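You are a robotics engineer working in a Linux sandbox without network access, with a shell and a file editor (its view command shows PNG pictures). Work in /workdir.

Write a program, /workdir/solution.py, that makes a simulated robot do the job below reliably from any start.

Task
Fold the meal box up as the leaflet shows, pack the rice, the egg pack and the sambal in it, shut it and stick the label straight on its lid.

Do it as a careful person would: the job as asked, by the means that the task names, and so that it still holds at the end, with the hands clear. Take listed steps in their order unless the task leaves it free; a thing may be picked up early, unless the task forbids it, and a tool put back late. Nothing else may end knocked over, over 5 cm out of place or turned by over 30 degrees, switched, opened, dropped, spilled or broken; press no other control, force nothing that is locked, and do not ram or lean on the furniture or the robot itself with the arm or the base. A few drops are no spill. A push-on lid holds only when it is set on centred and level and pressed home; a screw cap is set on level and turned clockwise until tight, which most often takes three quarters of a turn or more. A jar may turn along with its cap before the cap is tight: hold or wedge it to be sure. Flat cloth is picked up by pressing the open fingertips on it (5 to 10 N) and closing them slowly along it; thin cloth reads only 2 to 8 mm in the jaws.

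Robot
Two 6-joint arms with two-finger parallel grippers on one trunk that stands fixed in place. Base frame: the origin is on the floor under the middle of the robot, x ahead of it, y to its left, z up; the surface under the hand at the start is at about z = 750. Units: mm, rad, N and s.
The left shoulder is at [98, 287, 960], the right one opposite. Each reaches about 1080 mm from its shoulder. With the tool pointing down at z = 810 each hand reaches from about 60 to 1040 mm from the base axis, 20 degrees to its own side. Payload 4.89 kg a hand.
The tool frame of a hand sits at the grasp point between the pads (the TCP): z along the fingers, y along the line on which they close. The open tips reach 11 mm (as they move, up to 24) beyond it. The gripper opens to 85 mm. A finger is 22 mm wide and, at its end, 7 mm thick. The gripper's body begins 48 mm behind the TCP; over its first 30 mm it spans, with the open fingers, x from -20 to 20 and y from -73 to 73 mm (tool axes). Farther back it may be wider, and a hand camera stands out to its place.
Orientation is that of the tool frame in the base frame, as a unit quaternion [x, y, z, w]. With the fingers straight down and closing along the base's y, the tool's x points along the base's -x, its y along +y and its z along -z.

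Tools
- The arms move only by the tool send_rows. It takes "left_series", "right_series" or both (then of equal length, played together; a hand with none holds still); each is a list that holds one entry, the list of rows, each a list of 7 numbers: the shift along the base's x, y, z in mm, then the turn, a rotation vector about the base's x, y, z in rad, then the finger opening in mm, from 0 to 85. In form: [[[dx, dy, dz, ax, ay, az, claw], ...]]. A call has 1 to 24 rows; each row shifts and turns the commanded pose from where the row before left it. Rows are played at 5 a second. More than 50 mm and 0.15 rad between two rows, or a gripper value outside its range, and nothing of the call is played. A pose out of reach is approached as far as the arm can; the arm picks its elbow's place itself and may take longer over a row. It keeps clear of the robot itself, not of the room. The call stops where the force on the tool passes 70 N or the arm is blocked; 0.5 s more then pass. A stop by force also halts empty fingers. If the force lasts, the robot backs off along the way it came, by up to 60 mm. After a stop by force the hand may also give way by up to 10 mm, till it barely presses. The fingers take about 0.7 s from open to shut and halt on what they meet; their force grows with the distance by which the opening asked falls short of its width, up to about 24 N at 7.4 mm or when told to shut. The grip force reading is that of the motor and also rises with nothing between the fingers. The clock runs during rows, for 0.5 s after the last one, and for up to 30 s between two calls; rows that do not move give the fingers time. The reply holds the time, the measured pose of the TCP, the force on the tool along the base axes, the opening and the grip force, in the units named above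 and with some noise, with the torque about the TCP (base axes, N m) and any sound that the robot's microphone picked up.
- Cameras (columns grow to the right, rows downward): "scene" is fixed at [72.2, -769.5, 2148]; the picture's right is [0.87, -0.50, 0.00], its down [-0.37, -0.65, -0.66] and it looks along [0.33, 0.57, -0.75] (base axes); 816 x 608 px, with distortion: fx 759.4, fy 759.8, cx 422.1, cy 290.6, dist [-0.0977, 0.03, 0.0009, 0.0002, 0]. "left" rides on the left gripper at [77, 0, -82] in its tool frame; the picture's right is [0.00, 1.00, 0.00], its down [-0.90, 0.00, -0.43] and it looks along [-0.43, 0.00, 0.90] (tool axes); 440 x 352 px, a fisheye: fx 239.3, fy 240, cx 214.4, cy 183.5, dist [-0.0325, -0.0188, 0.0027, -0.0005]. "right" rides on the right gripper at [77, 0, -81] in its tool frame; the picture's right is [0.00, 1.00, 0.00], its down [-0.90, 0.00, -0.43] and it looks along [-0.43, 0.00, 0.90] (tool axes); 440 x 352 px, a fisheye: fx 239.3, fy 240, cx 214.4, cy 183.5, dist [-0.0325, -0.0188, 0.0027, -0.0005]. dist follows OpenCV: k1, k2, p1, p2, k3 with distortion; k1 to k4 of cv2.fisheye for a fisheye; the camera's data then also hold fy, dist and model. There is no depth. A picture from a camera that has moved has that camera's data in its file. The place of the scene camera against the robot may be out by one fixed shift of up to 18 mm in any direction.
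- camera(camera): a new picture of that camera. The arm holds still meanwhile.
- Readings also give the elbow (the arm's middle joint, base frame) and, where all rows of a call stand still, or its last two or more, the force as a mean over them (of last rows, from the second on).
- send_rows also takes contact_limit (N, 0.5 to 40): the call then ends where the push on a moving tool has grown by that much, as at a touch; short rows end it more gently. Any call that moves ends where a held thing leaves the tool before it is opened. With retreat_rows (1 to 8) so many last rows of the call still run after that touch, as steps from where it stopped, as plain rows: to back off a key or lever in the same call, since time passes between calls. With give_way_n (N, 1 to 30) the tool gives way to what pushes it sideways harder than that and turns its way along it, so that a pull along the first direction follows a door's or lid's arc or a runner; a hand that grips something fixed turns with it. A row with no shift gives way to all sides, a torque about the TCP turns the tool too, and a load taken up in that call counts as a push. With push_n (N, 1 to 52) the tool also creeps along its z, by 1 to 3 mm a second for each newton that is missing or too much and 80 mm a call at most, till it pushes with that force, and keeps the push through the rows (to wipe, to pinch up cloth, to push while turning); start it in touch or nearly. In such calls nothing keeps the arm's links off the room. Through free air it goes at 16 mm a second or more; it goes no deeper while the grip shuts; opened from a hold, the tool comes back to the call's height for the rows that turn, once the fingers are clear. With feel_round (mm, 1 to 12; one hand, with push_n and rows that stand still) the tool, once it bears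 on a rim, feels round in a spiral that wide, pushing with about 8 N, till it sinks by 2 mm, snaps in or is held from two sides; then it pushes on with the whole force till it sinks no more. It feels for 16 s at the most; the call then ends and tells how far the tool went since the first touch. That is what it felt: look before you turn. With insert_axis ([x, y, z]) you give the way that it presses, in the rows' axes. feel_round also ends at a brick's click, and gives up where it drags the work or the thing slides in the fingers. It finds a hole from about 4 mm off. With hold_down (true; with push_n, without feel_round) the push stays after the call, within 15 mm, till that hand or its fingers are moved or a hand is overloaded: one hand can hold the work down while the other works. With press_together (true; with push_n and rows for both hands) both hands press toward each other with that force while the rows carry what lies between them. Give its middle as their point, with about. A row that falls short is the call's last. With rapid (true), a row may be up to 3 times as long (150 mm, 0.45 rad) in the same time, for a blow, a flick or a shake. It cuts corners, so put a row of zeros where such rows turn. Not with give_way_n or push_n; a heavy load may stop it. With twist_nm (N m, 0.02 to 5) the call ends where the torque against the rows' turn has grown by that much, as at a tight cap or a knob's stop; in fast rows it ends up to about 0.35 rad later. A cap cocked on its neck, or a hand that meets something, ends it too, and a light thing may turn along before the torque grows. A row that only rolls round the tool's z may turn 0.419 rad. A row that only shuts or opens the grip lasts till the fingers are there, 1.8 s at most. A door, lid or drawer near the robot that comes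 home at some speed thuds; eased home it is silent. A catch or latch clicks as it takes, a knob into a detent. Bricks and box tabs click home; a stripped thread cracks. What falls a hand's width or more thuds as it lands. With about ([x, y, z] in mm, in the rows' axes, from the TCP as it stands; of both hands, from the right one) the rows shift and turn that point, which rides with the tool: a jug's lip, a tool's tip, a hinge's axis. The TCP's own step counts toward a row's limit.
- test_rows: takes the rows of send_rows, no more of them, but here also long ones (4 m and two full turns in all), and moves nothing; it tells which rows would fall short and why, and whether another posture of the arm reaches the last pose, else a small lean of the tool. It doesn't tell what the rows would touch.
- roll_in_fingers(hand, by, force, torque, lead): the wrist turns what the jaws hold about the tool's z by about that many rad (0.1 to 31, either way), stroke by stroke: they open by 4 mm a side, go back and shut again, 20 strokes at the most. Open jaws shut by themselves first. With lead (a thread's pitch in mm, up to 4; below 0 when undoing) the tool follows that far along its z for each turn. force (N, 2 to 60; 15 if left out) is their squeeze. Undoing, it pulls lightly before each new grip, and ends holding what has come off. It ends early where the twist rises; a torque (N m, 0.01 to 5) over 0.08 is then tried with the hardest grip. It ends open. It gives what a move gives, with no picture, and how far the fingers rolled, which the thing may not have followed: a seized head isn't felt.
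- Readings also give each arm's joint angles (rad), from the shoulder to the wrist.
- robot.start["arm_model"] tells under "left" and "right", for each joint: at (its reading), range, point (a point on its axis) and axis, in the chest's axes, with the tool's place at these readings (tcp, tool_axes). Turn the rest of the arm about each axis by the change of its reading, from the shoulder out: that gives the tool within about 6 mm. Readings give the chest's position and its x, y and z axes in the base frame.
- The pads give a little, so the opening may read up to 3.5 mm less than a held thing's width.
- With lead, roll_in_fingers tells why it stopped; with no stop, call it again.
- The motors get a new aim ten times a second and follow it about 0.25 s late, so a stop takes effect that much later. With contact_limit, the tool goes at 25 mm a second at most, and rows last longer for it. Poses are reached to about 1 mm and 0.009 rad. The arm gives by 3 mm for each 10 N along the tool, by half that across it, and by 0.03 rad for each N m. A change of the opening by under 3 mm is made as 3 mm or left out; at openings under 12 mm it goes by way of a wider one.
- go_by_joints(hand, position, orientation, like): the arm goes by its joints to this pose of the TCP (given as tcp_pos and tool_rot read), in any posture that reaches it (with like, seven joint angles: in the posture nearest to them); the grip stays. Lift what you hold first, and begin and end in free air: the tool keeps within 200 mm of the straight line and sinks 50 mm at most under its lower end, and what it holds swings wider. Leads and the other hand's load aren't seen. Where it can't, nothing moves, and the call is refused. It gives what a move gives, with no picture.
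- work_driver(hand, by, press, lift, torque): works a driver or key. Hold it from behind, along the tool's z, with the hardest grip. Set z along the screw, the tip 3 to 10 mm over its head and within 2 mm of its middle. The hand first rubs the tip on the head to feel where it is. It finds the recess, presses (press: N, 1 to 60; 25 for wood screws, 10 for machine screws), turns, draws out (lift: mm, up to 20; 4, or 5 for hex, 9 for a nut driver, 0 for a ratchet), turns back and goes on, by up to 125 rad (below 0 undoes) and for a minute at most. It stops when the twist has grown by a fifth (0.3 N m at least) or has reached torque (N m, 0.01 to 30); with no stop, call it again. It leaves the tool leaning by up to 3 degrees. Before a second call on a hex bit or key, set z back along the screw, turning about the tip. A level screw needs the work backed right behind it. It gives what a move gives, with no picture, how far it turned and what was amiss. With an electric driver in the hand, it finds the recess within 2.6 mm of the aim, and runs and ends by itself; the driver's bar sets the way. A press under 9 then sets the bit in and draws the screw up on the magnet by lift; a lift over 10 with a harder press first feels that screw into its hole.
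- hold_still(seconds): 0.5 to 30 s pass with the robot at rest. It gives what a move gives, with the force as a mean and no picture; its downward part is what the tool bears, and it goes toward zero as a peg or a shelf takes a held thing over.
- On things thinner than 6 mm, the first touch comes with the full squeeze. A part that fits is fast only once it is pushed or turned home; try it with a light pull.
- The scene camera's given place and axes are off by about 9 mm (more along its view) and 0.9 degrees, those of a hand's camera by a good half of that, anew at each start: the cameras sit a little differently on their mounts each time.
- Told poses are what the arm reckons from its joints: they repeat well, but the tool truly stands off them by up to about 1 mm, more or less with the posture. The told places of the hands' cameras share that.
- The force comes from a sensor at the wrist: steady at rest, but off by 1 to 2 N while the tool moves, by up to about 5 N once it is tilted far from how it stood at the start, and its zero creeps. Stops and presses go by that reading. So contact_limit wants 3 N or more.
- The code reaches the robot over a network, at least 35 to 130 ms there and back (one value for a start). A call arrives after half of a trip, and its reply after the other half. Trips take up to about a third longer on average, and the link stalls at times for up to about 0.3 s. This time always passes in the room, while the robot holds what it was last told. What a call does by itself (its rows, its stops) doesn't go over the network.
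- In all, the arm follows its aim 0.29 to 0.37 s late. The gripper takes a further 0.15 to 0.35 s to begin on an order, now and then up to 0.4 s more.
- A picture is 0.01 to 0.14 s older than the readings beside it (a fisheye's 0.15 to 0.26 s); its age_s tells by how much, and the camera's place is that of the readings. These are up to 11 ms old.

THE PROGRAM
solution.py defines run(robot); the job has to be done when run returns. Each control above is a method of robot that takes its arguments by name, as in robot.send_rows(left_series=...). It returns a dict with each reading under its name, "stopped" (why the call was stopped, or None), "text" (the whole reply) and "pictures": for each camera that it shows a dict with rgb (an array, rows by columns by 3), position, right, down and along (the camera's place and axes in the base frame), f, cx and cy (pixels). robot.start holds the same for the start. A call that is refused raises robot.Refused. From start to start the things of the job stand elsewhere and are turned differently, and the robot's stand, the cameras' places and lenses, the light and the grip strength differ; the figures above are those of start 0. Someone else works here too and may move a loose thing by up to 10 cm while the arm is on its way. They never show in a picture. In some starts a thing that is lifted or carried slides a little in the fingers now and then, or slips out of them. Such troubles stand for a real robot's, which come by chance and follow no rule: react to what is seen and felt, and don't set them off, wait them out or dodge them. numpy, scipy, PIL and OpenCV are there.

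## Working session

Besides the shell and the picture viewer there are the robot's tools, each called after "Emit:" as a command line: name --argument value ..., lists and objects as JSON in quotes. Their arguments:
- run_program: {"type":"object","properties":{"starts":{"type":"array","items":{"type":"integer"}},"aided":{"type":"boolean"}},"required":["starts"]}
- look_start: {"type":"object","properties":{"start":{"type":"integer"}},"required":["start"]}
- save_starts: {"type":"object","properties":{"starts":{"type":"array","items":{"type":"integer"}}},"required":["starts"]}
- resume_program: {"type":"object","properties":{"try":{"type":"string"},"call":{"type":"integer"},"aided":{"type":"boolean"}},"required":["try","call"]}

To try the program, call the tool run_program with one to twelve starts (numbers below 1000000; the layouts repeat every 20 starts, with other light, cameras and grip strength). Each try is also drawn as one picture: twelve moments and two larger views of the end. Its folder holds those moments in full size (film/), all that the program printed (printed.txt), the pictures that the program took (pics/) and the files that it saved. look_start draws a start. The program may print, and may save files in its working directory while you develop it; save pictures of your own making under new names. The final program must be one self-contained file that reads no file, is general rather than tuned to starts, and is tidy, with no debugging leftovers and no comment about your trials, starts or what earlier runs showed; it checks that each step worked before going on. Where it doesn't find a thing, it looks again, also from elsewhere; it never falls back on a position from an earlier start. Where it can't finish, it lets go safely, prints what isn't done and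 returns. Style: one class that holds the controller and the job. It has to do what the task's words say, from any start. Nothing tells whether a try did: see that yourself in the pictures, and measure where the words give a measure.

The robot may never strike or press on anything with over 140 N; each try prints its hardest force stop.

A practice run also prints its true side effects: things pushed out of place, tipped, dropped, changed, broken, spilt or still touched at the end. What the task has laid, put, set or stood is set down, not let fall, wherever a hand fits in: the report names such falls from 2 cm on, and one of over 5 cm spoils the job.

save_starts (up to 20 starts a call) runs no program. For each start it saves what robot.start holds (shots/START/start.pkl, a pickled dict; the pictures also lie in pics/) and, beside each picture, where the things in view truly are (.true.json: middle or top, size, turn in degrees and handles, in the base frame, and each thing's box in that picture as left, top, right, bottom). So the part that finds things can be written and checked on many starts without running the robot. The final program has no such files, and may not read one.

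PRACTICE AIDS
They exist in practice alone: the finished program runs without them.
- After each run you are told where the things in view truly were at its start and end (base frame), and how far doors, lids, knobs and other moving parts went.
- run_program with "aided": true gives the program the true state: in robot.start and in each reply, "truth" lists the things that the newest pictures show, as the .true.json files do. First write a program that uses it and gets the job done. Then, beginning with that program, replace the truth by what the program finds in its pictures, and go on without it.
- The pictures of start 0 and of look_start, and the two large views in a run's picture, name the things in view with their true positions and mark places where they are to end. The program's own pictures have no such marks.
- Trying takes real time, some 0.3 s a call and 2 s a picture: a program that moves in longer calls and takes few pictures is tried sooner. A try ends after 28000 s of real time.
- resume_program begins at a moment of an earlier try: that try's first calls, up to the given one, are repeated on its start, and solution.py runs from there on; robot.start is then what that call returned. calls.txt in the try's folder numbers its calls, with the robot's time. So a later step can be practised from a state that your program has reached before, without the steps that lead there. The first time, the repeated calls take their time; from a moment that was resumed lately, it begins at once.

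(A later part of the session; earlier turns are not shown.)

Emit:
run_program --starts '[600,601,602,604,606,610,617,619,603,605,607,608]' --aided false

```text
start 600: the program ran to its end; ended at 812 s after 490 calls; force stops 0; side effects: none; picture: runs/077_start600/film.png
truly, at the start (base frame, mm): meal box middle [505.0, 119.0, 751.0], turned -92.0 degrees; rice middle [712.0, 333.0, 768.0], turned 15.0 degrees; meal box inside top [509.0, 119.0, 753.0], turned -92.0 degrees; egg pack middle [690.0, 415.0, 768.0], turned 15.0 degrees; sambal middle [670.0, 493.0, 767.0], turned 15.0 degrees; label middle [673.0, -202.0, 825.0], turned -94.0 degrees; meal box right back ear middle [596.0, -6.0, 751.0], turned to 0.0 degrees (shut 90.0, open 0.0); meal box right outer wall middle [500.0, -16.0, 751.0], turned to -0.0 degrees (shut 90.0, open 0.0); meal box right wall top middle [499.0, -56.0, 751.0], turned to 0.0 degrees (shut 90.0, open 0.0); meal box back wall middle [602.0, 116.0, 751.0], turned to -0.0 degrees (shut 90.0, open 0.0); meal box right inner wall middle [498.0, -95.0, 751.0], turned to 0.0 degrees (shut 90.0, open 0.0); meal box right lid wing middle [693.0, -2.0, 751.0], turned to 0.0 degrees (shut 90.0, open 0.0); meal box right front ear middle [405.0, 0.0, 751.0], turned to -0.0 degrees (shut 90.0, open 0.0); meal box lid middle [697.0, 112.0, 751.0], turned to -0.0 degrees (shut 90.0, open 0.0); meal box front wall middle [408.0, 122.0, 751.0], turned to 0.0 degrees (shut 90.0, open 0.0); meal board middle [689.0, 420.0, 765.0], turned 15.0 degrees
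truly, at the end (base frame, mm): label middle [512.0, -4.0, 824.0], turned -105.0 degrees; meal box right wall top middle [492.0, -76.0, 824.0], turned to 93.0 degrees (shut 90.0, open 0.0); meal box left wall top middle [541.0, 108.0, 824.0], turned to 92.2 degrees (shut 90.0, open 0.0); meal box right outer wall middle [491.0, -79.0, 788.0], turned to 89.6 degrees (shut 90.0, open 0.0); meal box left outer wall middle [541.0, 111.0, 788.0], turned to 89.6 degrees (shut 90.0, open 0.0); meal box right lid wing middle [496.0, -69.0, 795.0], turned to 89.2 degrees (shut 90.0, open 0.0); meal box left lid wing middle [540.0, 100.0, 795.0], turned to 89.2 degrees (shut 90.0, open 0.0); meal box right inner wall middle [493.0, -73.0, 788.0], turned to 86.4 degrees (shut 90.0, open 0.0); meal box left inner wall middle [540.0, 104.0, 788.0], turned to 87.2 degrees (shut 90.0, open 0.0); meal box lid middle [517.0, 16.0, 822.0], turned to 91.5 degrees (shut 90.0, open 0.0); meal board middle [689.0, 420.0, 765.0], turned 15.0 degrees; meal box front wall middle [458.0, 31.0, 788.0], turned to 89.4 degrees (shut 90.0, open 0.0); meal box tuck flap middle [461.0, 31.0, 787.0], turned to 88.1 degrees (shut 90.0, open 0.0); label feeder middle [710.0, -204.0, 787.0], turned -94.0 degrees
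truly, parts that move: meal box right back ear turns from 90 (shut) to 0 (open) degrees: 0 at the start, -43.1 to 149.9 on the way, 89.6 at the end; meal box right outer wall turns from 90 (shut) to 0 (open) degrees: -0 at the start, -0.3 to 90.4 on the way, 89.6 at the end; meal box right wall top turns from 90 (shut) to 0 (open) degrees: 0 at the start, -0.6 to 94.4 on the way, 93 at the end; meal box back wall turns from 90 (shut) to 0 (open) degrees: -0 at the start, -0 to 152.5 on the way, 90.8 at the end; meal box right inner wall turns from 90 (shut) to 0 (open) degrees: 0 at the start, 0 to 136.7 on the way, 86.4 at the end; meal box right lid wing turns from 90 (shut) to 0 (open) degrees: 0 at the start, 0 to 149.5 on the way, 89.2 at the end; meal box right front ear turns from 90 (shut) to 0 (open) degrees: -0 at the start, -30.2 to 150.7 on the way, 89.5 at the end; meal box lid turns from 90 (shut) to 0 (open) degrees: -0 at the start, -1.4 to 91.5 on the way, 91.5 at the end
The label lies 1 mm and 0.7 degrees from its place.
The box is packed, shut and labelled.

start 601: the program ran to its end; ended at 811 s after 512 calls; force stops 0; side effects: none; picture: runs/077_start601/film.png
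truly, at the start (base frame, mm): meal box middle [425.0, -20.0, 751.0], turned -104.0 degrees; rice middle [581.0, 323.0, 768.0], turned -95.0 degrees; meal box inside top [429.0, -20.0, 753.0], turned -104.0 degrees; egg pack middle [666.0, 315.0, 768.0], turned -95.0 degrees; sambal middle [745.0, 307.0, 767.0], turned -95.0 degrees; label middle [609.0, -349.0, 825.0], turned -59.0 degrees; meal board middle [671.0, 314.0, 765.0], turned -95.0 degrees; meal box right lid wing middle [585.0, -176.0, 751.0], turned to 0.0 degrees (shut 90.0, open 0.0); meal box back wall middle [519.0, -42.0, 751.0], turned to -0.0 degrees (shut 90.0, open 0.0); meal box right back ear middle [489.0, -161.0, 751.0], turned to 0.0 degrees (shut 90.0, open 0.0); meal box lid middle [612.0, -65.0, 751.0], turned to -0.0 degrees (shut 90.0, open 0.0); meal box tuck flap middle [701.0, -87.0, 751.0], turned to -0.0 degrees (shut 90.0, open 0.0); meal box left inner wall middle [475.0, 189.0, 751.0], turned to 0.0 degrees (shut 90.0, open 0.0); meal box right outer wall middle [393.0, -151.0, 751.0], turned to -0.0 degrees (shut 90.0, open 0.0); meal box left lid wing middle [639.0, 46.0, 751.0], turned to 0.0 degrees (shut 90.0, open 0.0); meal box right wall top middle [384.0, -189.0, 751.0], turned to 0.0 degrees (shut 90.0, open 0.0)
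truly, at the end (base frame, mm): label middle [508.0, -53.0, 824.0], turned -94.0 degrees; meal box right wall top middle [502.0, -127.0, 824.0], turned to 93.1 degrees (shut 90.0, open 0.0); meal box left wall top middle [513.0, 63.0, 825.0], turned to 87.7 degrees (shut 90.0, open 0.0); meal box right outer wall middle [502.0, -131.0, 788.0], turned to 89.6 degrees (shut 90.0, open 0.0); meal box left outer wall middle [513.0, 66.0, 788.0], turned to 89.6 degrees (shut 90.0, open 0.0); meal box right lid wing middle [504.0, -120.0, 795.0], turned to 89.2 degrees (shut 90.0, open 0.0); meal box left lid wing middle [514.0, 55.0, 795.0], turned to 89.2 degrees (shut 90.0, open 0.0); meal box left inner wall middle [513.0, 59.0, 789.0], turned to 91.7 degrees (shut 90.0, open 0.0); meal box right inner wall middle [502.0, -124.0, 788.0], turned to 86.4 degrees (shut 90.0, open 0.0); label feeder middle [640.0, -330.0, 787.0], turned -59.0 degrees; meal box lid middle [508.0, -32.0, 822.0], turned to 91.5 degrees (shut 90.0, open 0.0); meal board middle [671.0, 314.0, 765.0], turned -95.0 degrees; meal box front wall middle [447.0, -29.0, 788.0], turned to 89.4 degrees (shut 90.0, open 0.0); meal box back wall middle [567.0, -36.0, 788.0], turned to 90.8 degrees (shut 90.0, open 0.0)
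truly, parts that move: meal box right lid wing turns from 90 (shut) to 0 (open) degrees: 0 at the start, 0 to 150.8 on the way, 89.2 at the end; meal box back wall turns from 90 (shut) to 0 (open) degrees: -0 at the start, -0 to 153.6 on the way, 90.8 at the end; meal box right back ear turns from 90 (shut) to 0 (open) degrees: 0 at the start, -46.8 to 149.2 on the way, 89.6 at the end; meal box lid turns from 90 (shut) to 0 (open) degrees: -0 at the start, -0.7 to 91.5 on the way, 91.5 at the end; meal box tuck flap turns from 90 (shut) to 0 (open) degrees: -0 at the start, -1.4 to 118.2 on the way, 88.1 at the end; meal box left inner wall turns from 90 (shut) to 0 (open) degrees: 0 at the start, 0 to 135.7 on the way, 91.7 at the end; meal box right outer wall turns from 90 (shut) to 0 (open) degrees: -0 at the start, -0.1 to 90.3 on the way, 89.6 at the end; meal box left lid wing turns from 90 (shut) to 0 (open) degrees: 0 at the start, 0 to 149.8 on the way, 89.2 at the end
The label lies 1 mm and 0.8 degrees from its place.
The box is packed, shut and labelled.

start 602: the program ran to its end; ended at 839 s after 513 calls; force stops 0; side effects: none; picture: runs/077_start602/film.png
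truly, at the start (base frame, mm): meal box middle [476.0, -20.0, 751.0], turned -101.0 degrees; rice middle [637.0, 351.0, 768.0], turned -102.0 degrees; meal box inside top [480.0, -20.0, 753.0], turned -101.0 degrees; egg pack middle [720.0, 334.0, 768.0], turned -102.0 degrees; sambal middle [799.0, 318.0, 767.0], turned -102.0 degrees; label middle [625.0, -317.0, 825.0], turned -110.0 degrees; label feeder middle [660.0, -329.0, 787.0], turned -110.0 degrees; meal box right lid wing middle [642.0, -169.0, 751.0], turned to 0.0 degrees (shut 90.0, open 0.0); meal box right back ear middle [546.0, -158.0, 751.0], turned to 0.0 degrees (shut 90.0, open 0.0); meal box lid middle [665.0, -57.0, 751.0], turned to -0.0 degrees (shut 90.0, open 0.0); meal box left inner wall middle [517.0, 190.0, 751.0], turned to 0.0 degrees (shut 90.0, open 0.0); meal box tuck flap middle [754.0, -75.0, 751.0], turned to -0.0 degrees (shut 90.0, open 0.0); meal box back wall middle [571.0, -39.0, 751.0], turned to -0.0 degrees (shut 90.0, open 0.0); meal box right wall top middle [442.0, -191.0, 751.0], turned to 0.0 degrees (shut 90.0, open 0.0); meal box right outer wall middle [450.0, -152.0, 751.0], turned to -0.0 degrees (shut 90.0, open 0.0); meal box right inner wall middle [434.0, -230.0, 751.0], turned to 0.0 degrees (shut 90.0, open 0.0)
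truly, at the end (base frame, mm): label middle [521.0, 0.0, 824.0], turned -89.0 degrees; meal box left wall top middle [519.0, 114.0, 825.0], turned to 87.4 degrees (shut 90.0, open 0.0); meal box right wall top middle [522.0, -76.0, 825.0], turned to 88.9 degrees (shut 90.0, open 0.0); meal box left outer wall middle [519.0, 118.0, 788.0], turned to 89.6 degrees (shut 90.0, open 0.0); meal box right outer wall middle [522.0, -79.0, 788.0], turned to 89.6 degrees (shut 90.0, open 0.0); meal box left lid wing middle [521.0, 107.0, 795.0], turned to 89.2 degrees (shut 90.0, open 0.0); meal box left inner wall middle [519.0, 111.0, 789.0], turned to 92.0 degrees (shut 90.0, open 0.0); meal box right inner wall middle [522.0, -72.0, 789.0], turned to 90.5 degrees (shut 90.0, open 0.0); label feeder middle [660.0, -329.0, 787.0], turned -110.0 degrees; meal box lid middle [521.0, 19.0, 822.0], turned to 91.5 degrees (shut 90.0, open 0.0); meal box front wall middle [460.0, 18.0, 788.0], turned to 89.4 degrees (shut 90.0, open 0.0); meal box back wall middle [581.0, 20.0, 788.0], turned to 90.8 degrees (shut 90.0, open 0.0); meal board middle [725.0, 333.0, 765.0], turned -102.0 degrees
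truly, parts that move: meal box right lid wing turns from 90 (shut) to 0 (open) degrees: 0 at the start, 0 to 151.3 on the way, 89.2 at the end; meal box right back ear turns from 90 (shut) to 0 (open) degrees: 0 at the start, -40.6 to 147.9 on the way, 89.5 at the end; meal box lid turns from 90 (shut) to 0 (open) degrees: -0 at the start, -1.8 to 91.5 on the way, 91.5 at the end; meal box left inner wall turns from 90 (shut) to 0 (open) degrees: 0 at the start, 0 to 136.9 on the way, 92 at the end; meal box tuck flap turns from 90 (shut) to 0 (open) degrees: -0 at the start, -0.8 to 118.5 on the way, 88.1 at the end; meal box back wall turns from 90 (shut) to 0 (open) degrees: -0 at the start, -0 to 151.9 on the way, 90.8 at the end; meal box right wall top turns from 90 (shut) to 0 (open) degrees: 0 at the start, -0.5 to 89.8 on the way, 88.9 at the end; meal box right outer wall turns from 90 (shut) to 0 (open) degrees: -0 at the start, -0.1 to 90.4 on the way, 89.6 at the end
Trouble (pack the sambal): the sambal has been moved
The label lies 2 mm and 0.3 degrees from its place.
The box is packed, shut and labelled.

start 604: the program ran to its end; ended at 830 s after 531 calls; force stops 0; side effects: none; picture: runs/077_start604/film.png
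truly, at the start (base frame, mm): meal box middle [539.0, 93.0, 751.0], turned -85.0 degrees; rice middle [567.0, 423.0, 768.0], turned -104.0 degrees; meal box inside top [543.0, 94.0, 753.0], turned -85.0 degrees; egg pack middle [650.0, 401.0, 768.0], turned -104.0 degrees; sambal middle [727.0, 381.0, 767.0], turned -104.0 degrees; label middle [629.0, -336.0, 825.0], turned -57.0 degrees; meal box right inner wall middle [556.0, -120.0, 751.0], turned to 0.0 degrees (shut 90.0, open 0.0); meal box right wall top middle [553.0, -81.0, 751.0], turned to 0.0 degrees (shut 90.0, open 0.0); meal box right outer wall middle [550.0, -41.0, 751.0], turned to -0.0 degrees (shut 90.0, open 0.0); meal box right back ear middle [644.0, -21.0, 751.0], turned to 0.0 degrees (shut 90.0, open 0.0); label feeder middle [660.0, -316.0, 787.0], turned -57.0 degrees; meal board middle [654.0, 400.0, 765.0], turned -104.0 degrees; meal box right lid wing middle [740.0, -5.0, 751.0], turned to 0.0 degrees (shut 90.0, open 0.0); meal box right front ear middle [454.0, -36.0, 751.0], turned to -0.0 degrees (shut 90.0, open 0.0); meal box left inner wall middle [522.0, 307.0, 751.0], turned to 0.0 degrees (shut 90.0, open 0.0); meal box left wall top middle [525.0, 268.0, 751.0], turned to 0.0 degrees (shut 90.0, open 0.0)
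truly, at the end (base frame, mm): label middle [542.0, 28.0, 824.0], turned -90.0 degrees; meal box right wall top middle [542.0, -46.0, 824.0], turned to 93.2 degrees (shut 90.0, open 0.0); meal box left wall top middle [539.0, 144.0, 824.0], turned to 92.2 degrees (shut 90.0, open 0.0); meal box right outer wall middle [542.0, -50.0, 788.0], turned to 89.6 degrees (shut 90.0, open 0.0); meal box left outer wall middle [539.0, 147.0, 788.0], turned to 89.6 degrees (shut 90.0, open 0.0); meal box right lid wing middle [543.0, -38.0, 795.0], turned to 89.2 degrees (shut 90.0, open 0.0); meal box left lid wing middle [541.0, 136.0, 795.0], turned to 89.2 degrees (shut 90.0, open 0.0); meal box left inner wall middle [539.0, 140.0, 788.0], turned to 87.2 degrees (shut 90.0, open 0.0); meal box right inner wall middle [542.0, -43.0, 788.0], turned to 86.3 degrees (shut 90.0, open 0.0); label feeder middle [660.0, -316.0, 787.0], turned -57.0 degrees; meal board middle [654.0, 400.0, 765.0], turned -104.0 degrees; meal box lid middle [541.0, 49.0, 822.0], turned to 91.5 degrees (shut 90.0, open 0.0); meal box front wall middle [479.0, 48.0, 788.0], turned to 89.4 degrees (shut 90.0, open 0.0); meal box tuck flap middle [483.0, 48.0, 787.0], turned to 88.1 degrees (shut 90.0, open 0.0); meal box back wall middle [600.0, 50.0, 788.0], turned to 90.8 degrees (shut 90.0, open 0.0)
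truly, parts that move: meal box right inner wall turns from 90 (shut) to 0 (open) degrees: 0 at the start, 0 to 135.8 on the way, 86.3 at the end; meal box right wall top turns from 90 (shut) to 0 (open) degrees: 0 at the start, -0.6 to 94.5 on the way, 93.2 at the end; meal box right outer wall turns from 90 (shut) to 0 (open) degrees: -0 at the start, -0.3 to 90.4 on the way, 89.6 at the end; meal box right back ear turns from 90 (shut) to 0 (open) degrees: 0 at the start, -40.4 to 149 on the way, 89.6 at the end; meal box right lid wing turns from 90 (shut) to 0 (open) degrees: 0 at the start, 0 to 149.2 on the way, 89.2 at the end; meal box right front ear turns from 90 (shut) to 0 (open) degrees: -0 at the start, -11.5 to 148.8 on the way, 89.5 at the end; meal box left inner wall turns from 90 (shut) to 0 (open) degrees: 0 at the start, 0 to 135.7 on the way, 87.2 at the end; meal box left wall top turns from 90 (shut) to 0 (open) degrees: 0 at the start, -0.4 to 94.4 on the way, 92.2 at the end
The label lies 1 mm and 1.1 degrees from its place.
The box is packed, shut and labelled.

start 606: the program ran to its end; ended at 832 s after 529 calls; force stops 0; side effects: none; picture: runs/077_start606/film.png
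truly, at the start (base frame, mm): meal box middle [422.0, 36.0, 751.0], turned -87.0 degrees; rice middle [573.0, 299.0, 768.0], turned -12.0 degrees; meal box inside top [426.0, 36.0, 753.0], turned -87.0 degrees; egg pack middle [590.0, 382.0, 768.0], turned -12.0 degrees; sambal middle [607.0, 460.0, 767.0], turned -12.0 degrees; label middle [501.0, -329.0, 825.0], turned -92.0 degrees; meal box right back ear middle [525.0, -80.0, 751.0], turned to 0.0 degrees (shut 90.0, open 0.0); meal box right lid wing middle [621.0, -67.0, 751.0], turned to 0.0 degrees (shut 90.0, open 0.0); meal board middle [591.0, 387.0, 765.0], turned -12.0 degrees; meal box right outer wall middle [430.0, -99.0, 751.0], turned to -0.0 degrees (shut 90.0, open 0.0); meal box right wall top middle [432.0, -139.0, 751.0], turned to 0.0 degrees (shut 90.0, open 0.0); meal box right inner wall middle [435.0, -178.0, 751.0], turned to 0.0 degrees (shut 90.0, open 0.0); meal box back wall middle [519.0, 42.0, 751.0], turned to -0.0 degrees (shut 90.0, open 0.0); meal box lid middle [614.0, 47.0, 751.0], turned to -0.0 degrees (shut 90.0, open 0.0); label feeder middle [538.0, -331.0, 787.0], turned -92.0 degrees; meal box right front ear middle [334.0, -92.0, 751.0], turned to -0.0 degrees (shut 90.0, open 0.0)
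truly, at the end (base frame, mm): label middle [574.0, 11.0, 824.0], turned -73.0 degrees; meal box left wall top middle [540.0, 123.0, 824.0], turned to 93.0 degrees (shut 90.0, open 0.0); meal box right wall top middle [595.0, -59.0, 824.0], turned to 93.1 degrees (shut 90.0, open 0.0); meal box left outer wall middle [539.0, 127.0, 788.0], turned to 89.6 degrees (shut 90.0, open 0.0); meal box right outer wall middle [596.0, -62.0, 788.0], turned to 89.6 degrees (shut 90.0, open 0.0); meal box right lid wing middle [594.0, -51.0, 795.0], turned to 89.2 degrees (shut 90.0, open 0.0); meal box left inner wall middle [541.0, 120.0, 788.0], turned to 86.5 degrees (shut 90.0, open 0.0); meal box right inner wall middle [594.0, -55.0, 788.0], turned to 86.3 degrees (shut 90.0, open 0.0); label feeder middle [538.0, -331.0, 787.0], turned -92.0 degrees; meal board middle [591.0, 387.0, 765.0], turned -12.0 degrees; meal box lid middle [568.0, 32.0, 822.0], turned to 91.5 degrees (shut 90.0, open 0.0); meal box front wall middle [509.0, 15.0, 788.0], turned to 89.4 degrees (shut 90.0, open 0.0); meal box leaflet middle [905.0, 5.0, 883.0], turned -90.0 degrees
truly, parts that move: meal box right back ear turns from 90 (shut) to 0 (open) degrees: 0 at the start, -41.4 to 149.3 on the way, 89.6 at the end; meal box right lid wing turns from 90 (shut) to 0 (open) degrees: 0 at the start, 0 to 147.7 on the way, 89.2 at the end; meal box right outer wall turns from 90 (shut) to 0 (open) degrees: -0 at the start, -0 to 90.4 on the way, 89.6 at the end; meal box right wall top turns from 90 (shut) to 0 (open) degrees: 0 at the start, -0.6 to 94.3 on the way, 93.1 at the end; meal box right inner wall turns from 90 (shut) to 0 (open) degrees: 0 at the start, 0 to 136.6 on the way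, 86.3 at the end; meal box back wall turns from 90 (shut) to 0 (open) degrees: -0 at the start, -0 to 152.1 on the way, 90.8 at the end; meal box lid turns from 90 (shut) to 0 (open) degrees: -0 at the start, -0.6 to 91.5 on the way, 91.5 at the end; meal box right front ear turns from 90 (shut) to 0 (open) degrees: -0 at the start, -28.5 to 150 on the way, 89.5 at the end
The label lies 3 mm and 0.4 degrees from its place.
The box is packed, shut and labelled.

start 610: the program ran to its end; ended at 843 s after 518 calls; force stops 0; side effects: none; picture: runs/077_start610/film.png
truly, at the start (base frame, mm): meal box middle [488.0, 66.0, 751.0], turned -109.0 degrees; rice middle [543.0, 419.0, 768.0], turned -100.0 degrees; meal box inside top [492.0, 65.0, 753.0], turned -109.0 degrees; egg pack middle [626.0, 405.0, 768.0], turned -100.0 degrees; sambal middle [705.0, 391.0, 767.0], turned -100.0 degrees; label middle [631.0, -290.0, 825.0], turned -96.0 degrees; meal box right back ear middle [538.0, -81.0, 751.0], turned to 0.0 degrees (shut 90.0, open 0.0); meal box back wall middle [580.0, 34.0, 751.0], turned to -0.0 degrees (shut 90.0, open 0.0); meal box right lid wing middle [632.0, -106.0, 751.0], turned to 0.0 degrees (shut 90.0, open 0.0); meal box right outer wall middle [443.0, -61.0, 751.0], turned to -0.0 degrees (shut 90.0, open 0.0); meal board middle [631.0, 404.0, 765.0], turned -100.0 degrees; meal box lid middle [670.0, 2.0, 751.0], turned to -0.0 degrees (shut 90.0, open 0.0); meal box right wall top middle [430.0, -99.0, 751.0], turned to 0.0 degrees (shut 90.0, open 0.0); meal box right inner wall middle [417.0, -136.0, 751.0], turned to 0.0 degrees (shut 90.0, open 0.0); meal box tuck flap middle [756.0, -28.0,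 751.0], turned to -0.0 degrees (shut 90.0, open 0.0); meal box left inner wall middle [560.0, 268.0, 751.0], turned to 0.0 degrees (shut 90.0, open 0.0)
truly, at the end (base frame, mm): label middle [535.0, 27.0, 824.0], turned -94.0 degrees; meal box right wall top middle [529.0, -47.0, 824.0], turned to 93.1 degrees (shut 90.0, open 0.0); meal box left wall top middle [542.0, 143.0, 824.0], turned to 92.5 degrees (shut 90.0, open 0.0); meal box right outer wall middle [529.0, -51.0, 788.0], turned to 89.6 degrees (shut 90.0, open 0.0); meal box left outer wall middle [542.0, 146.0, 788.0], turned to 89.6 degrees (shut 90.0, open 0.0); meal box right lid wing middle [531.0, -40.0, 795.0], turned to 89.2 degrees (shut 90.0, open 0.0); meal box left lid wing middle [543.0, 135.0, 795.0], turned to 89.2 degrees (shut 90.0, open 0.0); meal box right inner wall middle [529.0, -44.0, 788.0], turned to 86.3 degrees (shut 90.0, open 0.0); meal box left inner wall middle [542.0, 139.0, 788.0], turned to 86.9 degrees (shut 90.0, open 0.0); label feeder middle [667.0, -294.0, 787.0], turned -96.0 degrees; meal board middle [631.0, 404.0, 765.0], turned -100.0 degrees; meal box lid middle [536.0, 48.0, 822.0], turned to 91.5 degrees (shut 90.0, open 0.0); meal box front wall middle [475.0, 52.0, 788.0], turned to 89.4 degrees (shut 90.0, open 0.0)
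truly, parts that move: meal box right back ear turns from 90 (shut) to 0 (open) degrees: 0 at the start, -42 to 150.9 on the way, 89.6 at the end; meal box back wall turns from 90 (shut) to 0 (open) degrees: -0 at the start, -0 to 152.2 on the way, 90.8 at the end; meal box right lid wing turns from 90 (shut) to 0 (open) degrees: 0 at the start, 0 to 147.5 on the way, 89.2 at the end; meal box right outer wall turns from 90 (shut) to 0 (open) degrees: -0 at the start, -0.1 to 90.4 on the way, 89.6 at the end; meal box lid turns from 90 (shut) to 0 (open) degrees: -0 at the start, -1.2 to 91.5 on the way, 91.5 at the end; meal box right wall top turns from 90 (shut) to 0 (open) degrees: 0 at the start, -0.4 to 94.4 on the way, 93.1 at the end; meal box right inner wall turns from 90 (shut) to 0 (open) degrees: 0 at the start, 0 to 136.3 on the way, 86.3 at the end; meal box tuck flap turns from 90 (shut) to 0 (open) degrees: -0 at the start, -3.1 to 118.3 on the way, 88.1 at the end
The label lies 1 mm and 1.1 degrees from its place.
The box is packed, shut and labelled.

start 617: the program ran to its end; ended at 849 s after 513 calls; force stops 0; side effects: none; picture: runs/077_start617/film.png
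truly, at the start (base frame, mm): meal box middle [429.0, 26.0, 751.0], turned -85.0 degrees; rice middle [709.0, 490.0, 768.0], turned 129.0 degrees; meal box inside top [433.0, 26.0, 753.0], turned -85.0 degrees; egg pack middle [643.0, 437.0, 768.0], turned 129.0 degrees; sambal middle [580.0, 387.0, 767.0], turned 129.0 degrees; label middle [613.0, -328.0, 825.0], turned -105.0 degrees; meal box right lid wing middle [631.0, -70.0, 751.0], turned to 0.0 degrees (shut 90.0, open 0.0); label feeder middle [649.0, -338.0, 787.0], turned -105.0 degrees; meal box right back ear middle [536.0, -87.0, 751.0], turned to 0.0 degrees (shut 90.0, open 0.0); meal board middle [639.0, 434.0, 765.0], turned 129.0 degrees; meal box lid middle [621.0, 44.0, 751.0], turned to -0.0 degrees (shut 90.0, open 0.0); meal box tuck flap middle [712.0, 53.0, 751.0], turned to -0.0 degrees (shut 90.0, open 0.0); meal box right inner wall middle [449.0, -187.0, 751.0], turned to 0.0 degrees (shut 90.0, open 0.0); meal box right wall top middle [445.0, -148.0, 751.0], turned to 0.0 degrees (shut 90.0, open 0.0); meal box right outer wall middle [442.0, -108.0, 751.0], turned to -0.0 degrees (shut 90.0, open 0.0); meal box back wall middle [526.0, 35.0, 751.0], turned to -0.0 degrees (shut 90.0, open 0.0)
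truly, at the end (base frame, mm): label middle [516.0, -13.0, 824.0], turned -95.0 degrees; meal box left wall top middle [526.0, 104.0, 824.0], turned to 92.5 degrees (shut 90.0, open 0.0); meal box right wall top middle [510.0, -86.0, 824.0], turned to 93.5 degrees (shut 90.0, open 0.0); meal box left outer wall middle [526.0, 107.0, 788.0], turned to 89.6 degrees (shut 90.0, open 0.0); meal box right outer wall middle [509.0, -89.0, 788.0], turned to 89.6 degrees (shut 90.0, open 0.0); meal box left lid wing middle [527.0, 96.0, 795.0], turned to 89.2 degrees (shut 90.0, open 0.0); meal box right lid wing middle [512.0, -79.0, 795.0], turned to 89.2 degrees (shut 90.0, open 0.0); meal box left inner wall middle [526.0, 100.0, 788.0], turned to 87.0 degrees (shut 90.0, open 0.0); meal box right inner wall middle [510.0, -82.0, 788.0], turned to 85.9 degrees (shut 90.0, open 0.0); label feeder middle [649.0, -338.0, 787.0], turned -105.0 degrees; meal box lid middle [519.0, 9.0, 822.0], turned to 91.5 degrees (shut 90.0, open 0.0); meal board middle [639.0, 434.0, 765.0], turned 129.0 degrees; meal box front wall middle [457.0, 14.0, 788.0], turned to 89.4 degrees (shut 90.0, open 0.0); meal box tuck flap middle [460.0, 14.0, 787.0], turned to 88.1 degrees (shut 90.0, open 0.0); meal box back wall middle [578.0, 4.0, 788.0], turned to 90.8 degrees (shut 90.0, open 0.0)
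truly, parts that move: meal box right lid wing turns from 90 (shut) to 0 (open) degrees: 0 at the start, 0 to 151.1 on the way, 89.2 at the end; meal box right back ear turns from 90 (shut) to 0 (open) degrees: 0 at the start, -43.3 to 149.8 on the way, 89.6 at the end; meal box lid turns from 90 (shut) to 0 (open) degrees: -0 at the start, -2 to 91.5 on the way, 91.5 at the end; meal box tuck flap turns from 90 (shut) to 0 (open) degrees: -0 at the start, -0.8 to 117.4 on the way, 88.1 at the end; meal box right inner wall turns from 90 (shut) to 0 (open) degrees: 0 at the start, 0 to 136.6 on the way, 85.9 at the end; meal box right wall top turns from 90 (shut) to 0 (open) degrees: 0 at the start, -0.4 to 94.8 on the way, 93.5 at the end; meal box right outer wall turns from 90 (shut) to 0 (open) degrees: -0 at the start, -0.1 to 90.4 on the way, 89.6 at the end; meal box back wall turns from 90 (shut) to 0 (open) degrees: -0 at the start, -0 to 152.4 on the way, 90.8 at the end
The label lies 1 mm and 0.5 degrees from its place.
The box is packed, shut and labelled.

start 619: the program ran to its end; ended at 848 s after 540 calls; force stops 0; side effects: none; picture: runs/077_start619/film.png
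truly, at the start (base frame, mm): meal box middle [464.0, -44.0, 751.0], turned -54.0 degrees; rice middle [730.0, 308.0, 768.0], turned 96.0 degrees; meal box inside top [467.0, -41.0, 753.0], turned -54.0 degrees; egg pack middle [645.0, 299.0, 768.0], turned 96.0 degrees; sambal middle [566.0, 290.0, 767.0], turned 96.0 degrees; label middle [548.0, -435.0, 825.0], turned -88.0 degrees; meal board middle [640.0, 298.0, 765.0], turned 96.0 degrees; label feeder middle [585.0, -434.0, 787.0], turned -88.0 degrees; meal box right inner wall middle [589.0, -218.0, 751.0], turned to 0.0 degrees (shut 90.0, open 0.0); meal box right wall top middle [566.0, -186.0, 751.0], turned to 0.0 degrees (shut 90.0, open 0.0); meal box left lid wing middle [554.0, 161.0, 751.0], turned to 0.0 degrees (shut 90.0, open 0.0); meal box right outer wall middle [543.0, -153.0, 751.0], turned to -0.0 degrees (shut 90.0, open 0.0); meal box right back ear middle [613.0, -87.0, 751.0], turned to 0.0 degrees (shut 90.0, open 0.0); meal box left back ear middle [471.0, 111.0, 751.0], turned to 0.0 degrees (shut 90.0, open 0.0); meal box tuck flap middle [695.0, 122.0, 751.0], turned to -0.0 degrees (shut 90.0, open 0.0); meal box right front ear middle [457.0, -199.0, 751.0], turned to -0.0 degrees (shut 90.0, open 0.0)
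truly, at the end (base frame, mm): label middle [556.0, -28.0, 824.0], turned -89.0 degrees; meal box left wall top middle [556.0, 87.0, 825.0], turned to 88.8 degrees (shut 90.0, open 0.0); meal box right wall top middle [558.0, -104.0, 824.0], turned to 93.4 degrees (shut 90.0, open 0.0); meal box left outer wall middle [555.0, 90.0, 788.0], turned to 89.6 degrees (shut 90.0, open 0.0); meal box left lid wing middle [557.0, 79.0, 795.0], turned to 89.2 degrees (shut 90.0, open 0.0); meal box right outer wall middle [558.0, -107.0, 788.0], turned to 89.6 degrees (shut 90.0, open 0.0); meal box left inner wall middle [556.0, 83.0, 789.0], turned to 90.7 degrees (shut 90.0, open 0.0); meal box right inner wall middle [558.0, -100.0, 788.0], turned to 86.0 degrees (shut 90.0, open 0.0); meal board middle [640.0, 298.0, 765.0], turned 96.0 degrees; label feeder middle [585.0, -434.0, 787.0], turned -88.0 degrees; meal box lid middle [557.0, -9.0, 822.0], turned to 91.5 degrees (shut 90.0, open 0.0); meal box front wall middle [496.0, -9.0, 788.0], turned to 89.4 degrees (shut 90.0, open 0.0); meal box tuck flap middle [499.0, -9.0, 787.0], turned to 88.1 degrees (shut 90.0, open 0.0); meal box back wall middle [617.0, -8.0, 788.0], turned to 90.8 degrees (shut 90.0, open 0.0)
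truly, parts that move: meal box right inner wall turns from 90 (shut) to 0 (open) degrees: 0 at the start, 0 to 136.3 on the way, 86 at the end; meal box right wall top turns from 90 (shut) to 0 (open) degrees: 0 at the start, -0.5 to 94.4 on the way, 93.4 at the end; meal box left lid wing turns from 90 (shut) to 0 (open) degrees: 0 at the start, 0 to 152.6 on the way, 89.2 at the end; meal box right outer wall turns from 90 (shut) to 0 (open) degrees: -0 at the start, -0.3 to 90.4 on the way, 89.6 at the end; meal box right back ear turns from 90 (shut) to 0 (open) degrees: 0 at the start, -43.9 to 148.5 on the way, 89.6 at the end; meal box left back ear turns from 90 (shut) to 0 (open) degrees: 0 at the start, -43.9 to 150.1 on the way, 89.6 at the end; meal box tuck flap turns from 90 (shut) to 0 (open) degrees: -0 at the start, -8.1 to 120 on the way, 88.1 at the end; meal box right front ear turns from 90 (shut) to 0 (open) degrees: -0 at the start, -10 to 151.4 on the way, 89.5 at the end
Trouble (lock the right wall): the right inner stands at 0 degrees
Trouble (lock the right wall): the right outer stands at 0 degrees
The label lies 2 mm and 0.6 degrees from its place.
The box is packed, shut and labelled.

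start 603: the program ran to its end; ended at 816 s after 530 calls; force stops 0; side effects: none; picture: runs/077_start603/film.png
truly, at the start (base frame, mm): meal box middle [642.0, 77.0, 751.0], turned -119.0 degrees; rice middle [561.0, 445.0, 768.0], turned -101.0 degrees; meal box inside top [646.0, 75.0, 753.0], turned -119.0 degrees; egg pack middle [644.0, 429.0, 768.0], turned -101.0 degrees; sambal middle [723.0, 414.0, 767.0], turned -101.0 degrees; label middle [739.0, -235.0, 825.0], turned -75.0 degrees; meal board middle [649.0, 428.0, 765.0], turned -101.0 degrees; meal box right inner wall middle [539.0, -110.0, 751.0], turned to 0.0 degrees (shut 90.0, open 0.0); meal box right wall top middle [558.0, -76.0, 751.0], turned to 0.0 degrees (shut 90.0, open 0.0); meal box left front ear middle [617.0, 230.0, 751.0], turned to -0.0 degrees (shut 90.0, open 0.0); meal box right outer wall middle [577.0, -41.0, 751.0], turned to -0.0 degrees (shut 90.0, open 0.0); meal box right back ear middle [667.0, -76.0, 751.0], turned to 0.0 degrees (shut 90.0, open 0.0); meal box right front ear middle [500.0, 16.0, 751.0], turned to -0.0 degrees (shut 90.0, open 0.0); meal box left inner wall middle [746.0, 265.0, 751.0], turned to 0.0 degrees (shut 90.0, open 0.0); meal box left wall top middle [727.0, 230.0, 751.0], turned to 0.0 degrees (shut 90.0, open 0.0); meal box left outer wall middle [707.0, 195.0, 751.0], turned to -0.0 degrees (shut 90.0, open 0.0)
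truly, at the end (base frame, mm): label middle [615.0, 32.0, 824.0], turned -100.0 degrees; meal box right wall top middle [601.0, -42.0, 824.0], turned to 92.0 degrees (shut 90.0, open 0.0); meal box left wall top middle [633.0, 146.0, 825.0], turned to 89.0 degrees (shut 90.0, open 0.0); meal box right outer wall middle [600.0, -45.0, 788.0], turned to 89.6 degrees (shut 90.0, open 0.0); meal box right lid wing middle [604.0, -34.0, 795.0], turned to 89.2 degrees (shut 90.0, open 0.0); meal box left outer wall middle [634.0, 149.0, 788.0], turned to 89.6 degrees (shut 90.0, open 0.0); meal box right inner wall middle [601.0, -38.0, 788.0], turned to 87.4 degrees (shut 90.0, open 0.0); meal box left inner wall middle [633.0, 142.0, 789.0], turned to 90.4 degrees (shut 90.0, open 0.0); meal board middle [649.0, 428.0, 765.0], turned -101.0 degrees; meal box lid middle [618.0, 52.0, 822.0], turned to 91.5 degrees (shut 90.0, open 0.0); label feeder middle [774.0, -225.0, 787.0], turned -75.0 degrees; meal box front wall middle [557.0, 63.0, 788.0], turned to 89.4 degrees (shut 90.0, open 0.0); meal box tuck flap middle [560.0, 62.0, 787.0], turned to 88.1 degrees (shut 90.0, open 0.0); meal box back wall middle [676.0, 42.0, 788.0], turned to 90.8 degrees (shut 90.0, open 0.0)
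truly, parts that move: meal box right inner wall turns from 90 (shut) to 0 (open) degrees: 0 at the start, 0 to 135.9 on the way, 87.4 at the end; meal box right wall top turns from 90 (shut) to 0 (open) degrees: 0 at the start, -0.8 to 93.4 on the way, 92 at the end; meal box left front ear turns from 90 (shut) to 0 (open) degrees: -0 at the start, -26.6 to 152 on the way, 89.5 at the end; meal box right outer wall turns from 90 (shut) to 0 (open) degrees: -0 at the start, -0 to 90.3 on the way, 89.6 at the end; meal box right back ear turns from 90 (shut) to 0 (open) degrees: 0 at the start, -40.7 to 150 on the way, 89.5 at the end; meal box right front ear turns from 90 (shut) to 0 (open) degrees: -0 at the start, -9.4 to 155.1 on the way, 89.5 at the end; meal box left inner wall turns from 90 (shut) to 0 (open) degrees: 0 at the start, 0 to 135.9 on the way, 90.4 at the end; meal box left wall top turns from 90 (shut) to 0 (open) degrees: 0 at the start, -0.6 to 90.8 on the way, 89 at the end
The label lies 2 mm and 0.6 degrees from its place.
The box is packed, shut and labelled.

start 605: the program ran to its end; ended at 766 s after 499 calls; force stops 0; side effects: none; picture: runs/077_start605/film.png
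truly, at the start (base frame, mm): meal box middle [585.0, 34.0, 751.0], turned -77.0 degrees; rice middle [791.0, 365.0, 768.0], turned 69.0 degrees; meal box inside top [589.0, 35.0, 753.0], turned -77.0 degrees; egg pack middle [712.0, 396.0, 768.0], turned 69.0 degrees; sambal middle [637.0, 425.0, 767.0], turned 69.0 degrees; label middle [692.0, -321.0, 825.0], turned -104.0 degrees; meal board middle [707.0, 398.0, 765.0], turned 69.0 degrees; meal box right front ear middle [521.0, -107.0, 751.0], turned to -0.0 degrees (shut 90.0, open 0.0); meal box right wall top middle [626.0, -136.0, 751.0], turned to 0.0 degrees (shut 90.0, open 0.0); meal box right inner wall middle [635.0, -174.0, 751.0], turned to 0.0 degrees (shut 90.0, open 0.0); meal box right outer wall middle [617.0, -97.0, 751.0], turned to -0.0 degrees (shut 90.0, open 0.0); meal box left inner wall middle [535.0, 242.0, 751.0], turned to 0.0 degrees (shut 90.0, open 0.0); meal box front wall middle [491.0, 11.0, 751.0], turned to 0.0 degrees (shut 90.0, open 0.0); meal box left wall top middle [544.0, 204.0, 751.0], turned to 0.0 degrees (shut 90.0, open 0.0); meal box right back ear middle [707.0, -62.0, 751.0], turned to 0.0 degrees (shut 90.0, open 0.0); meal box left back ear middle [650.0, 175.0, 751.0], turned to 0.0 degrees (shut 90.0, open 0.0)
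truly, at the end (base frame, mm): label middle [590.0, 31.0, 824.0], turned -89.0 degrees; meal box left wall top middle [587.0, 146.0, 824.0], turned to 92.4 degrees (shut 90.0, open 0.0); meal box right wall top middle [593.0, -45.0, 824.0], turned to 93.1 degrees (shut 90.0, open 0.0); meal box left outer wall middle [587.0, 149.0, 788.0], turned to 89.6 degrees (shut 90.0, open 0.0); meal box right outer wall middle [593.0, -48.0, 788.0], turned to 89.6 degrees (shut 90.0, open 0.0); meal box left lid wing middle [589.0, 138.0, 795.0], turned to 89.2 degrees (shut 90.0, open 0.0); meal box right lid wing middle [595.0, -37.0, 795.0], turned to 89.2 degrees (shut 90.0, open 0.0); meal box left inner wall middle [587.0, 142.0, 788.0], turned to 87.0 degrees (shut 90.0, open 0.0); meal box right inner wall middle [593.0, -41.0, 788.0], turned to 86.4 degrees (shut 90.0, open 0.0); label feeder middle [728.0, -330.0, 787.0], turned -104.0 degrees; meal board middle [707.0, 398.0, 765.0], turned 69.0 degrees; meal box lid middle [591.0, 51.0, 822.0], turned to 91.5 degrees (shut 90.0, open 0.0); meal box front wall middle [529.0, 49.0, 788.0], turned to 89.4 degrees (shut 90.0, open 0.0)
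truly, parts that move: meal box right front ear turns from 90 (shut) to 0 (open) degrees: -0 at the start, -27.8 to 153.9 on the way, 89.5 at the end; meal box right wall top turns from 90 (shut) to 0 (open) degrees: 0 at the start, -0.8 to 94.5 on the way, 93.1 at the end; meal box right inner wall turns from 90 (shut) to 0 (open) degrees: 0 at the start, 0 to 136.4 on the way, 86.4 at the end; meal box right outer wall turns from 90 (shut) to 0 (open) degrees: -0 at the start, -0.3 to 90.3 on the way, 89.6 at the end; meal box left inner wall turns from 90 (shut) to 0 (open) degrees: 0 at the start, -0.1 to 136.4 on the way, 87 at the end; meal box front wall turns from 90 (shut) to 0 (open) degrees: 0 at the start, 0 to 148.5 on the way, 89.4 at the end; meal box left wall top turns from 90 (shut) to 0 (open) degrees: 0 at the start, -0.6 to 94.3 on the way, 92.4 at the end; meal box right back ear turns from 90 (shut) to 0 (open) degrees: 0 at the start, -43.2 to 150.2 on the way, 89.6 at the end
The label lies 1 mm and 0.6 degrees from its place.
The box is packed, shut and labelled.

start 607: the program ran to its end; ended at 812 s after 518 calls; force stops 0; side effects: none; picture: runs/077_start607/film.png
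truly, at the start (base frame, mm): meal box middle [376.0, -76.0, 751.0], turned -86.0 degrees; rice middle [647.0, 336.0, 768.0], turned 163.0 degrees; meal box inside top [380.0, -76.0, 753.0], turned -86.0 degrees; egg pack middle [622.0, 255.0, 768.0], turned 163.0 degrees; sambal middle [598.0, 179.0, 767.0], turned 163.0 degrees; label middle [530.0, -462.0, 825.0], turned -79.0 degrees; meal board middle [620.0, 250.0, 765.0], turned 163.0 degrees; meal box right lid wing middle [576.0, -177.0, 751.0], turned to 0.0 degrees (shut 90.0, open 0.0); meal box tuck flap middle [660.0, -57.0, 751.0], turned to -0.0 degrees (shut 90.0, open 0.0); meal box leaflet middle [882.0, -105.0, 883.0], turned -88.0 degrees; meal box right back ear middle [480.0, -191.0, 751.0], turned to 0.0 degrees (shut 90.0, open 0.0); meal box lid middle [568.0, -63.0, 751.0], turned to -0.0 degrees (shut 90.0, open 0.0); meal box left lid wing middle [561.0, 51.0, 751.0], turned to 0.0 degrees (shut 90.0, open 0.0); label feeder middle [567.0, -455.0, 787.0], turned -79.0 degrees; meal box back wall middle [473.0, -70.0, 751.0], turned to -0.0 degrees (shut 90.0, open 0.0); meal box left back ear middle [464.0, 52.0, 751.0], turned to 0.0 degrees (shut 90.0, open 0.0)
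truly, at the end (base frame, mm): label middle [513.0, -72.0, 824.0], turned -99.0 degrees; meal box right wall top middle [500.0, -146.0, 825.0], turned to 83.6 degrees (shut 90.0, open 0.0); meal box left wall top middle [530.0, 43.0, 824.0], turned to 92.6 degrees (shut 90.0, open 0.0); meal box right outer wall middle [499.0, -149.0, 788.0], turned to 89.7 degrees (shut 90.0, open 0.0); meal box left outer wall middle [530.0, 46.0, 788.0], turned to 89.6 degrees (shut 90.0, open 0.0); meal box right inner wall middle [500.0, -142.0, 789.0], turned to 95.8 degrees (shut 90.0, open 0.0); meal board middle [620.0, 250.0, 765.0], turned 163.0 degrees; meal box left inner wall middle [529.0, 39.0, 788.0], turned to 86.9 degrees (shut 90.0, open 0.0); label feeder middle [567.0, -455.0, 787.0], turned -79.0 degrees; meal box lid middle [515.0, -52.0, 822.0], turned to 91.5 degrees (shut 90.0, open 0.0); meal box front wall middle [455.0, -42.0, 788.0], turned to 89.4 degrees (shut 90.0, open 0.0); meal box back wall middle [574.0, -61.0, 788.0], turned to 90.8 degrees (shut 90.0, open 0.0)
truly, parts that move: meal box right lid wing turns from 90 (shut) to 0 (open) degrees: 0 at the start, 0 to 149.5 on the way, 89.2 at the end; meal box tuck flap turns from 90 (shut) to 0 (open) degrees: -0 at the start, -1.6 to 118.6 on the way, 88.1 at the end; meal box right back ear turns from 90 (shut) to 0 (open) degrees: 0 at the start, -43.2 to 152.2 on the way, 89.6 at the end; meal box lid turns from 90 (shut) to 0 (open) degrees: -0 at the start, -0.8 to 91.5 on the way, 91.5 at the end; meal box left lid wing turns from 90 (shut) to 0 (open) degrees: 0 at the start, 0 to 152.4 on the way, 89.2 at the end; meal box back wall turns from 90 (shut) to 0 (open) degrees: -0 at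 the start, -0 to 152.5 on the way, 90.8 at the end; meal box left back ear turns from 90 (shut) to 0 (open) degrees: 0 at the start, -43.2 to 147.3 on the way, 89.6 at the end; meal box right inner wall turns from 90 (shut) to 0 (open) degrees: 0 at the start, 0 to 136.5 on the way, 95.8 at the end
The label lies 1 mm and 0.2 degrees from its place.
The box is packed, shut and labelled.

start 608: the program ran to its end; ended at 1036 s after 625 calls; force stops 3, the hardest at 74 N; side effects: none; picture: runs/077_start608/film.png
truly, at the start (base frame, mm): meal box middle [515.0, 74.0, 751.0], turned -90.0 degrees; rice middle [590.0, 389.0, 768.0], turned -111.0 degrees; meal box inside top [519.0, 74.0, 753.0], turned -90.0 degrees; egg pack middle [669.0, 359.0, 768.0], turned -111.0 degrees; sambal middle [744.0, 330.0, 767.0], turned -111.0 degrees; label middle [596.0, -317.0, 825.0], turned -68.0 degrees; label feeder middle [630.0, -303.0, 787.0], turned -68.0 degrees; meal box right back ear middle [610.0, -48.0, 751.0], turned to 0.0 degrees (shut 90.0, open 0.0); meal box right lid wing middle [706.0, -41.0, 751.0], turned to 0.0 degrees (shut 90.0, open 0.0); meal box right inner wall middle [514.0, -140.0, 751.0], turned to 0.0 degrees (shut 90.0, open 0.0); meal box right wall top middle [514.0, -101.0, 751.0], turned to 0.0 degrees (shut 90.0, open 0.0); meal box right outer wall middle [514.0, -61.0, 751.0], turned to -0.0 degrees (shut 90.0, open 0.0); meal box lid middle [707.0, 73.0, 751.0], turned to -0.0 degrees (shut 90.0, open 0.0); meal box back wall middle [612.0, 74.0, 751.0], turned to -0.0 degrees (shut 90.0, open 0.0); meal box tuck flap middle [799.0, 73.0, 751.0], turned to -0.0 degrees (shut 90.0, open 0.0);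 meal box right front ear middle [418.0, -47.0, 751.0], turned to -0.0 degrees (shut 90.0, open 0.0)
truly, at the end (base frame, mm): label middle [502.0, 92.0, 824.0], turned -87.0 degrees; meal box left wall top middle [493.0, 206.0, 824.0], turned to 92.2 degrees (shut 90.0, open 0.0); meal box right wall top middle [507.0, 16.0, 824.0], turned to 94.7 degrees (shut 90.0, open 0.0); meal box left outer wall middle [493.0, 209.0, 788.0], turned to 89.6 degrees (shut 90.0, open 0.0); meal box right outer wall middle [507.0, 13.0, 788.0], turned to 89.7 degrees (shut 90.0, open 0.0); meal box left lid wing middle [495.0, 198.0, 795.0], turned to 89.2 degrees (shut 90.0, open 0.0); meal box right lid wing middle [508.0, 24.0, 795.0], turned to 88.6 degrees (shut 90.0, open 0.0); meal box left inner wall middle [493.0, 202.0, 788.0], turned to 87.3 degrees (shut 90.0, open 0.0); meal box right inner wall middle [507.0, 20.0, 788.0], turned to 85.3 degrees (shut 90.0, open 0.0); label feeder middle [630.0, -303.0, 787.0], turned -68.0 degrees; meal box lid middle [501.0, 111.0, 822.0], turned to 91.5 degrees (shut 90.0, open 0.0); meal board middle [674.0, 357.0, 765.0], turned -111.0 degrees; meal box front wall middle [439.0, 107.0, 788.0], turned to 89.4 degrees (shut 90.0, open 0.0)
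truly, parts that move: meal box right back ear turns from 90 (shut) to 0 (open) degrees: 0 at the start, -42.8 to 150.4 on the way, 89.6 at the end; meal box right lid wing turns from 90 (shut) to 0 (open) degrees: 0 at the start, -1.2 to 149.8 on the way, 88.6 at the end; meal box right inner wall turns from 90 (shut) to 0 (open) degrees: 0 at the start, -123.3 to 109.1 on the way, 85.3 at the end; meal box right wall top turns from 90 (shut) to 0 (open) degrees: 0 at the start, -1.2 to 164.9 on the way, 94.7 at the end; meal box right outer wall turns from 90 (shut) to 0 (open) degrees: -0 at the start, -0.3 to 90.3 on the way, 89.7 at the end; meal box lid turns from 90 (shut) to 0 (open) degrees: -0 at the start, -0 to 91.5 on the way, 91.5 at the end; meal box back wall turns from 90 (shut) to 0 (open) degrees: -0 at the start, -0 to 152.5 on the way, 90.8 at the end; meal box tuck flap turns from 90 (shut) to 0 (open) degrees: -0 at the start, -2.6 to 119.1 on the way, 88.1 at the end
Trouble (lock the right wall): stopped in row 18 (right hand): the force on the tool passed its limit at 74 N (the readings are from after the stop); the commanded pose is now the measured one
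Trouble (lock the right wall): the right outer stands at 30 degrees
Trouble (lock the right wall): stopped in row 23 (right hand): the force on the tool passed its limit at 72 N (the readings are from after the stop); the commanded pose is now the measured one
Trouble (lock the right wall): the right outer stands at 40 degrees
Trouble (lock the right wall): stopped in row 23 (right hand): the force on the tool passed its limit at 70 N (the readings are from after the stop); the commanded pose is now the measured one
Trouble (lock the right wall): the right outer stands at 42 degrees
Trouble (lock the right wall): the tabs do not click home
While drawing back: a pose is out of reach
Trouble (lock the right wall): the right outer stands at 30 degrees
The label lies 0 mm and 1.2 degrees from its place.
The box is packed, shut and labelled.
```

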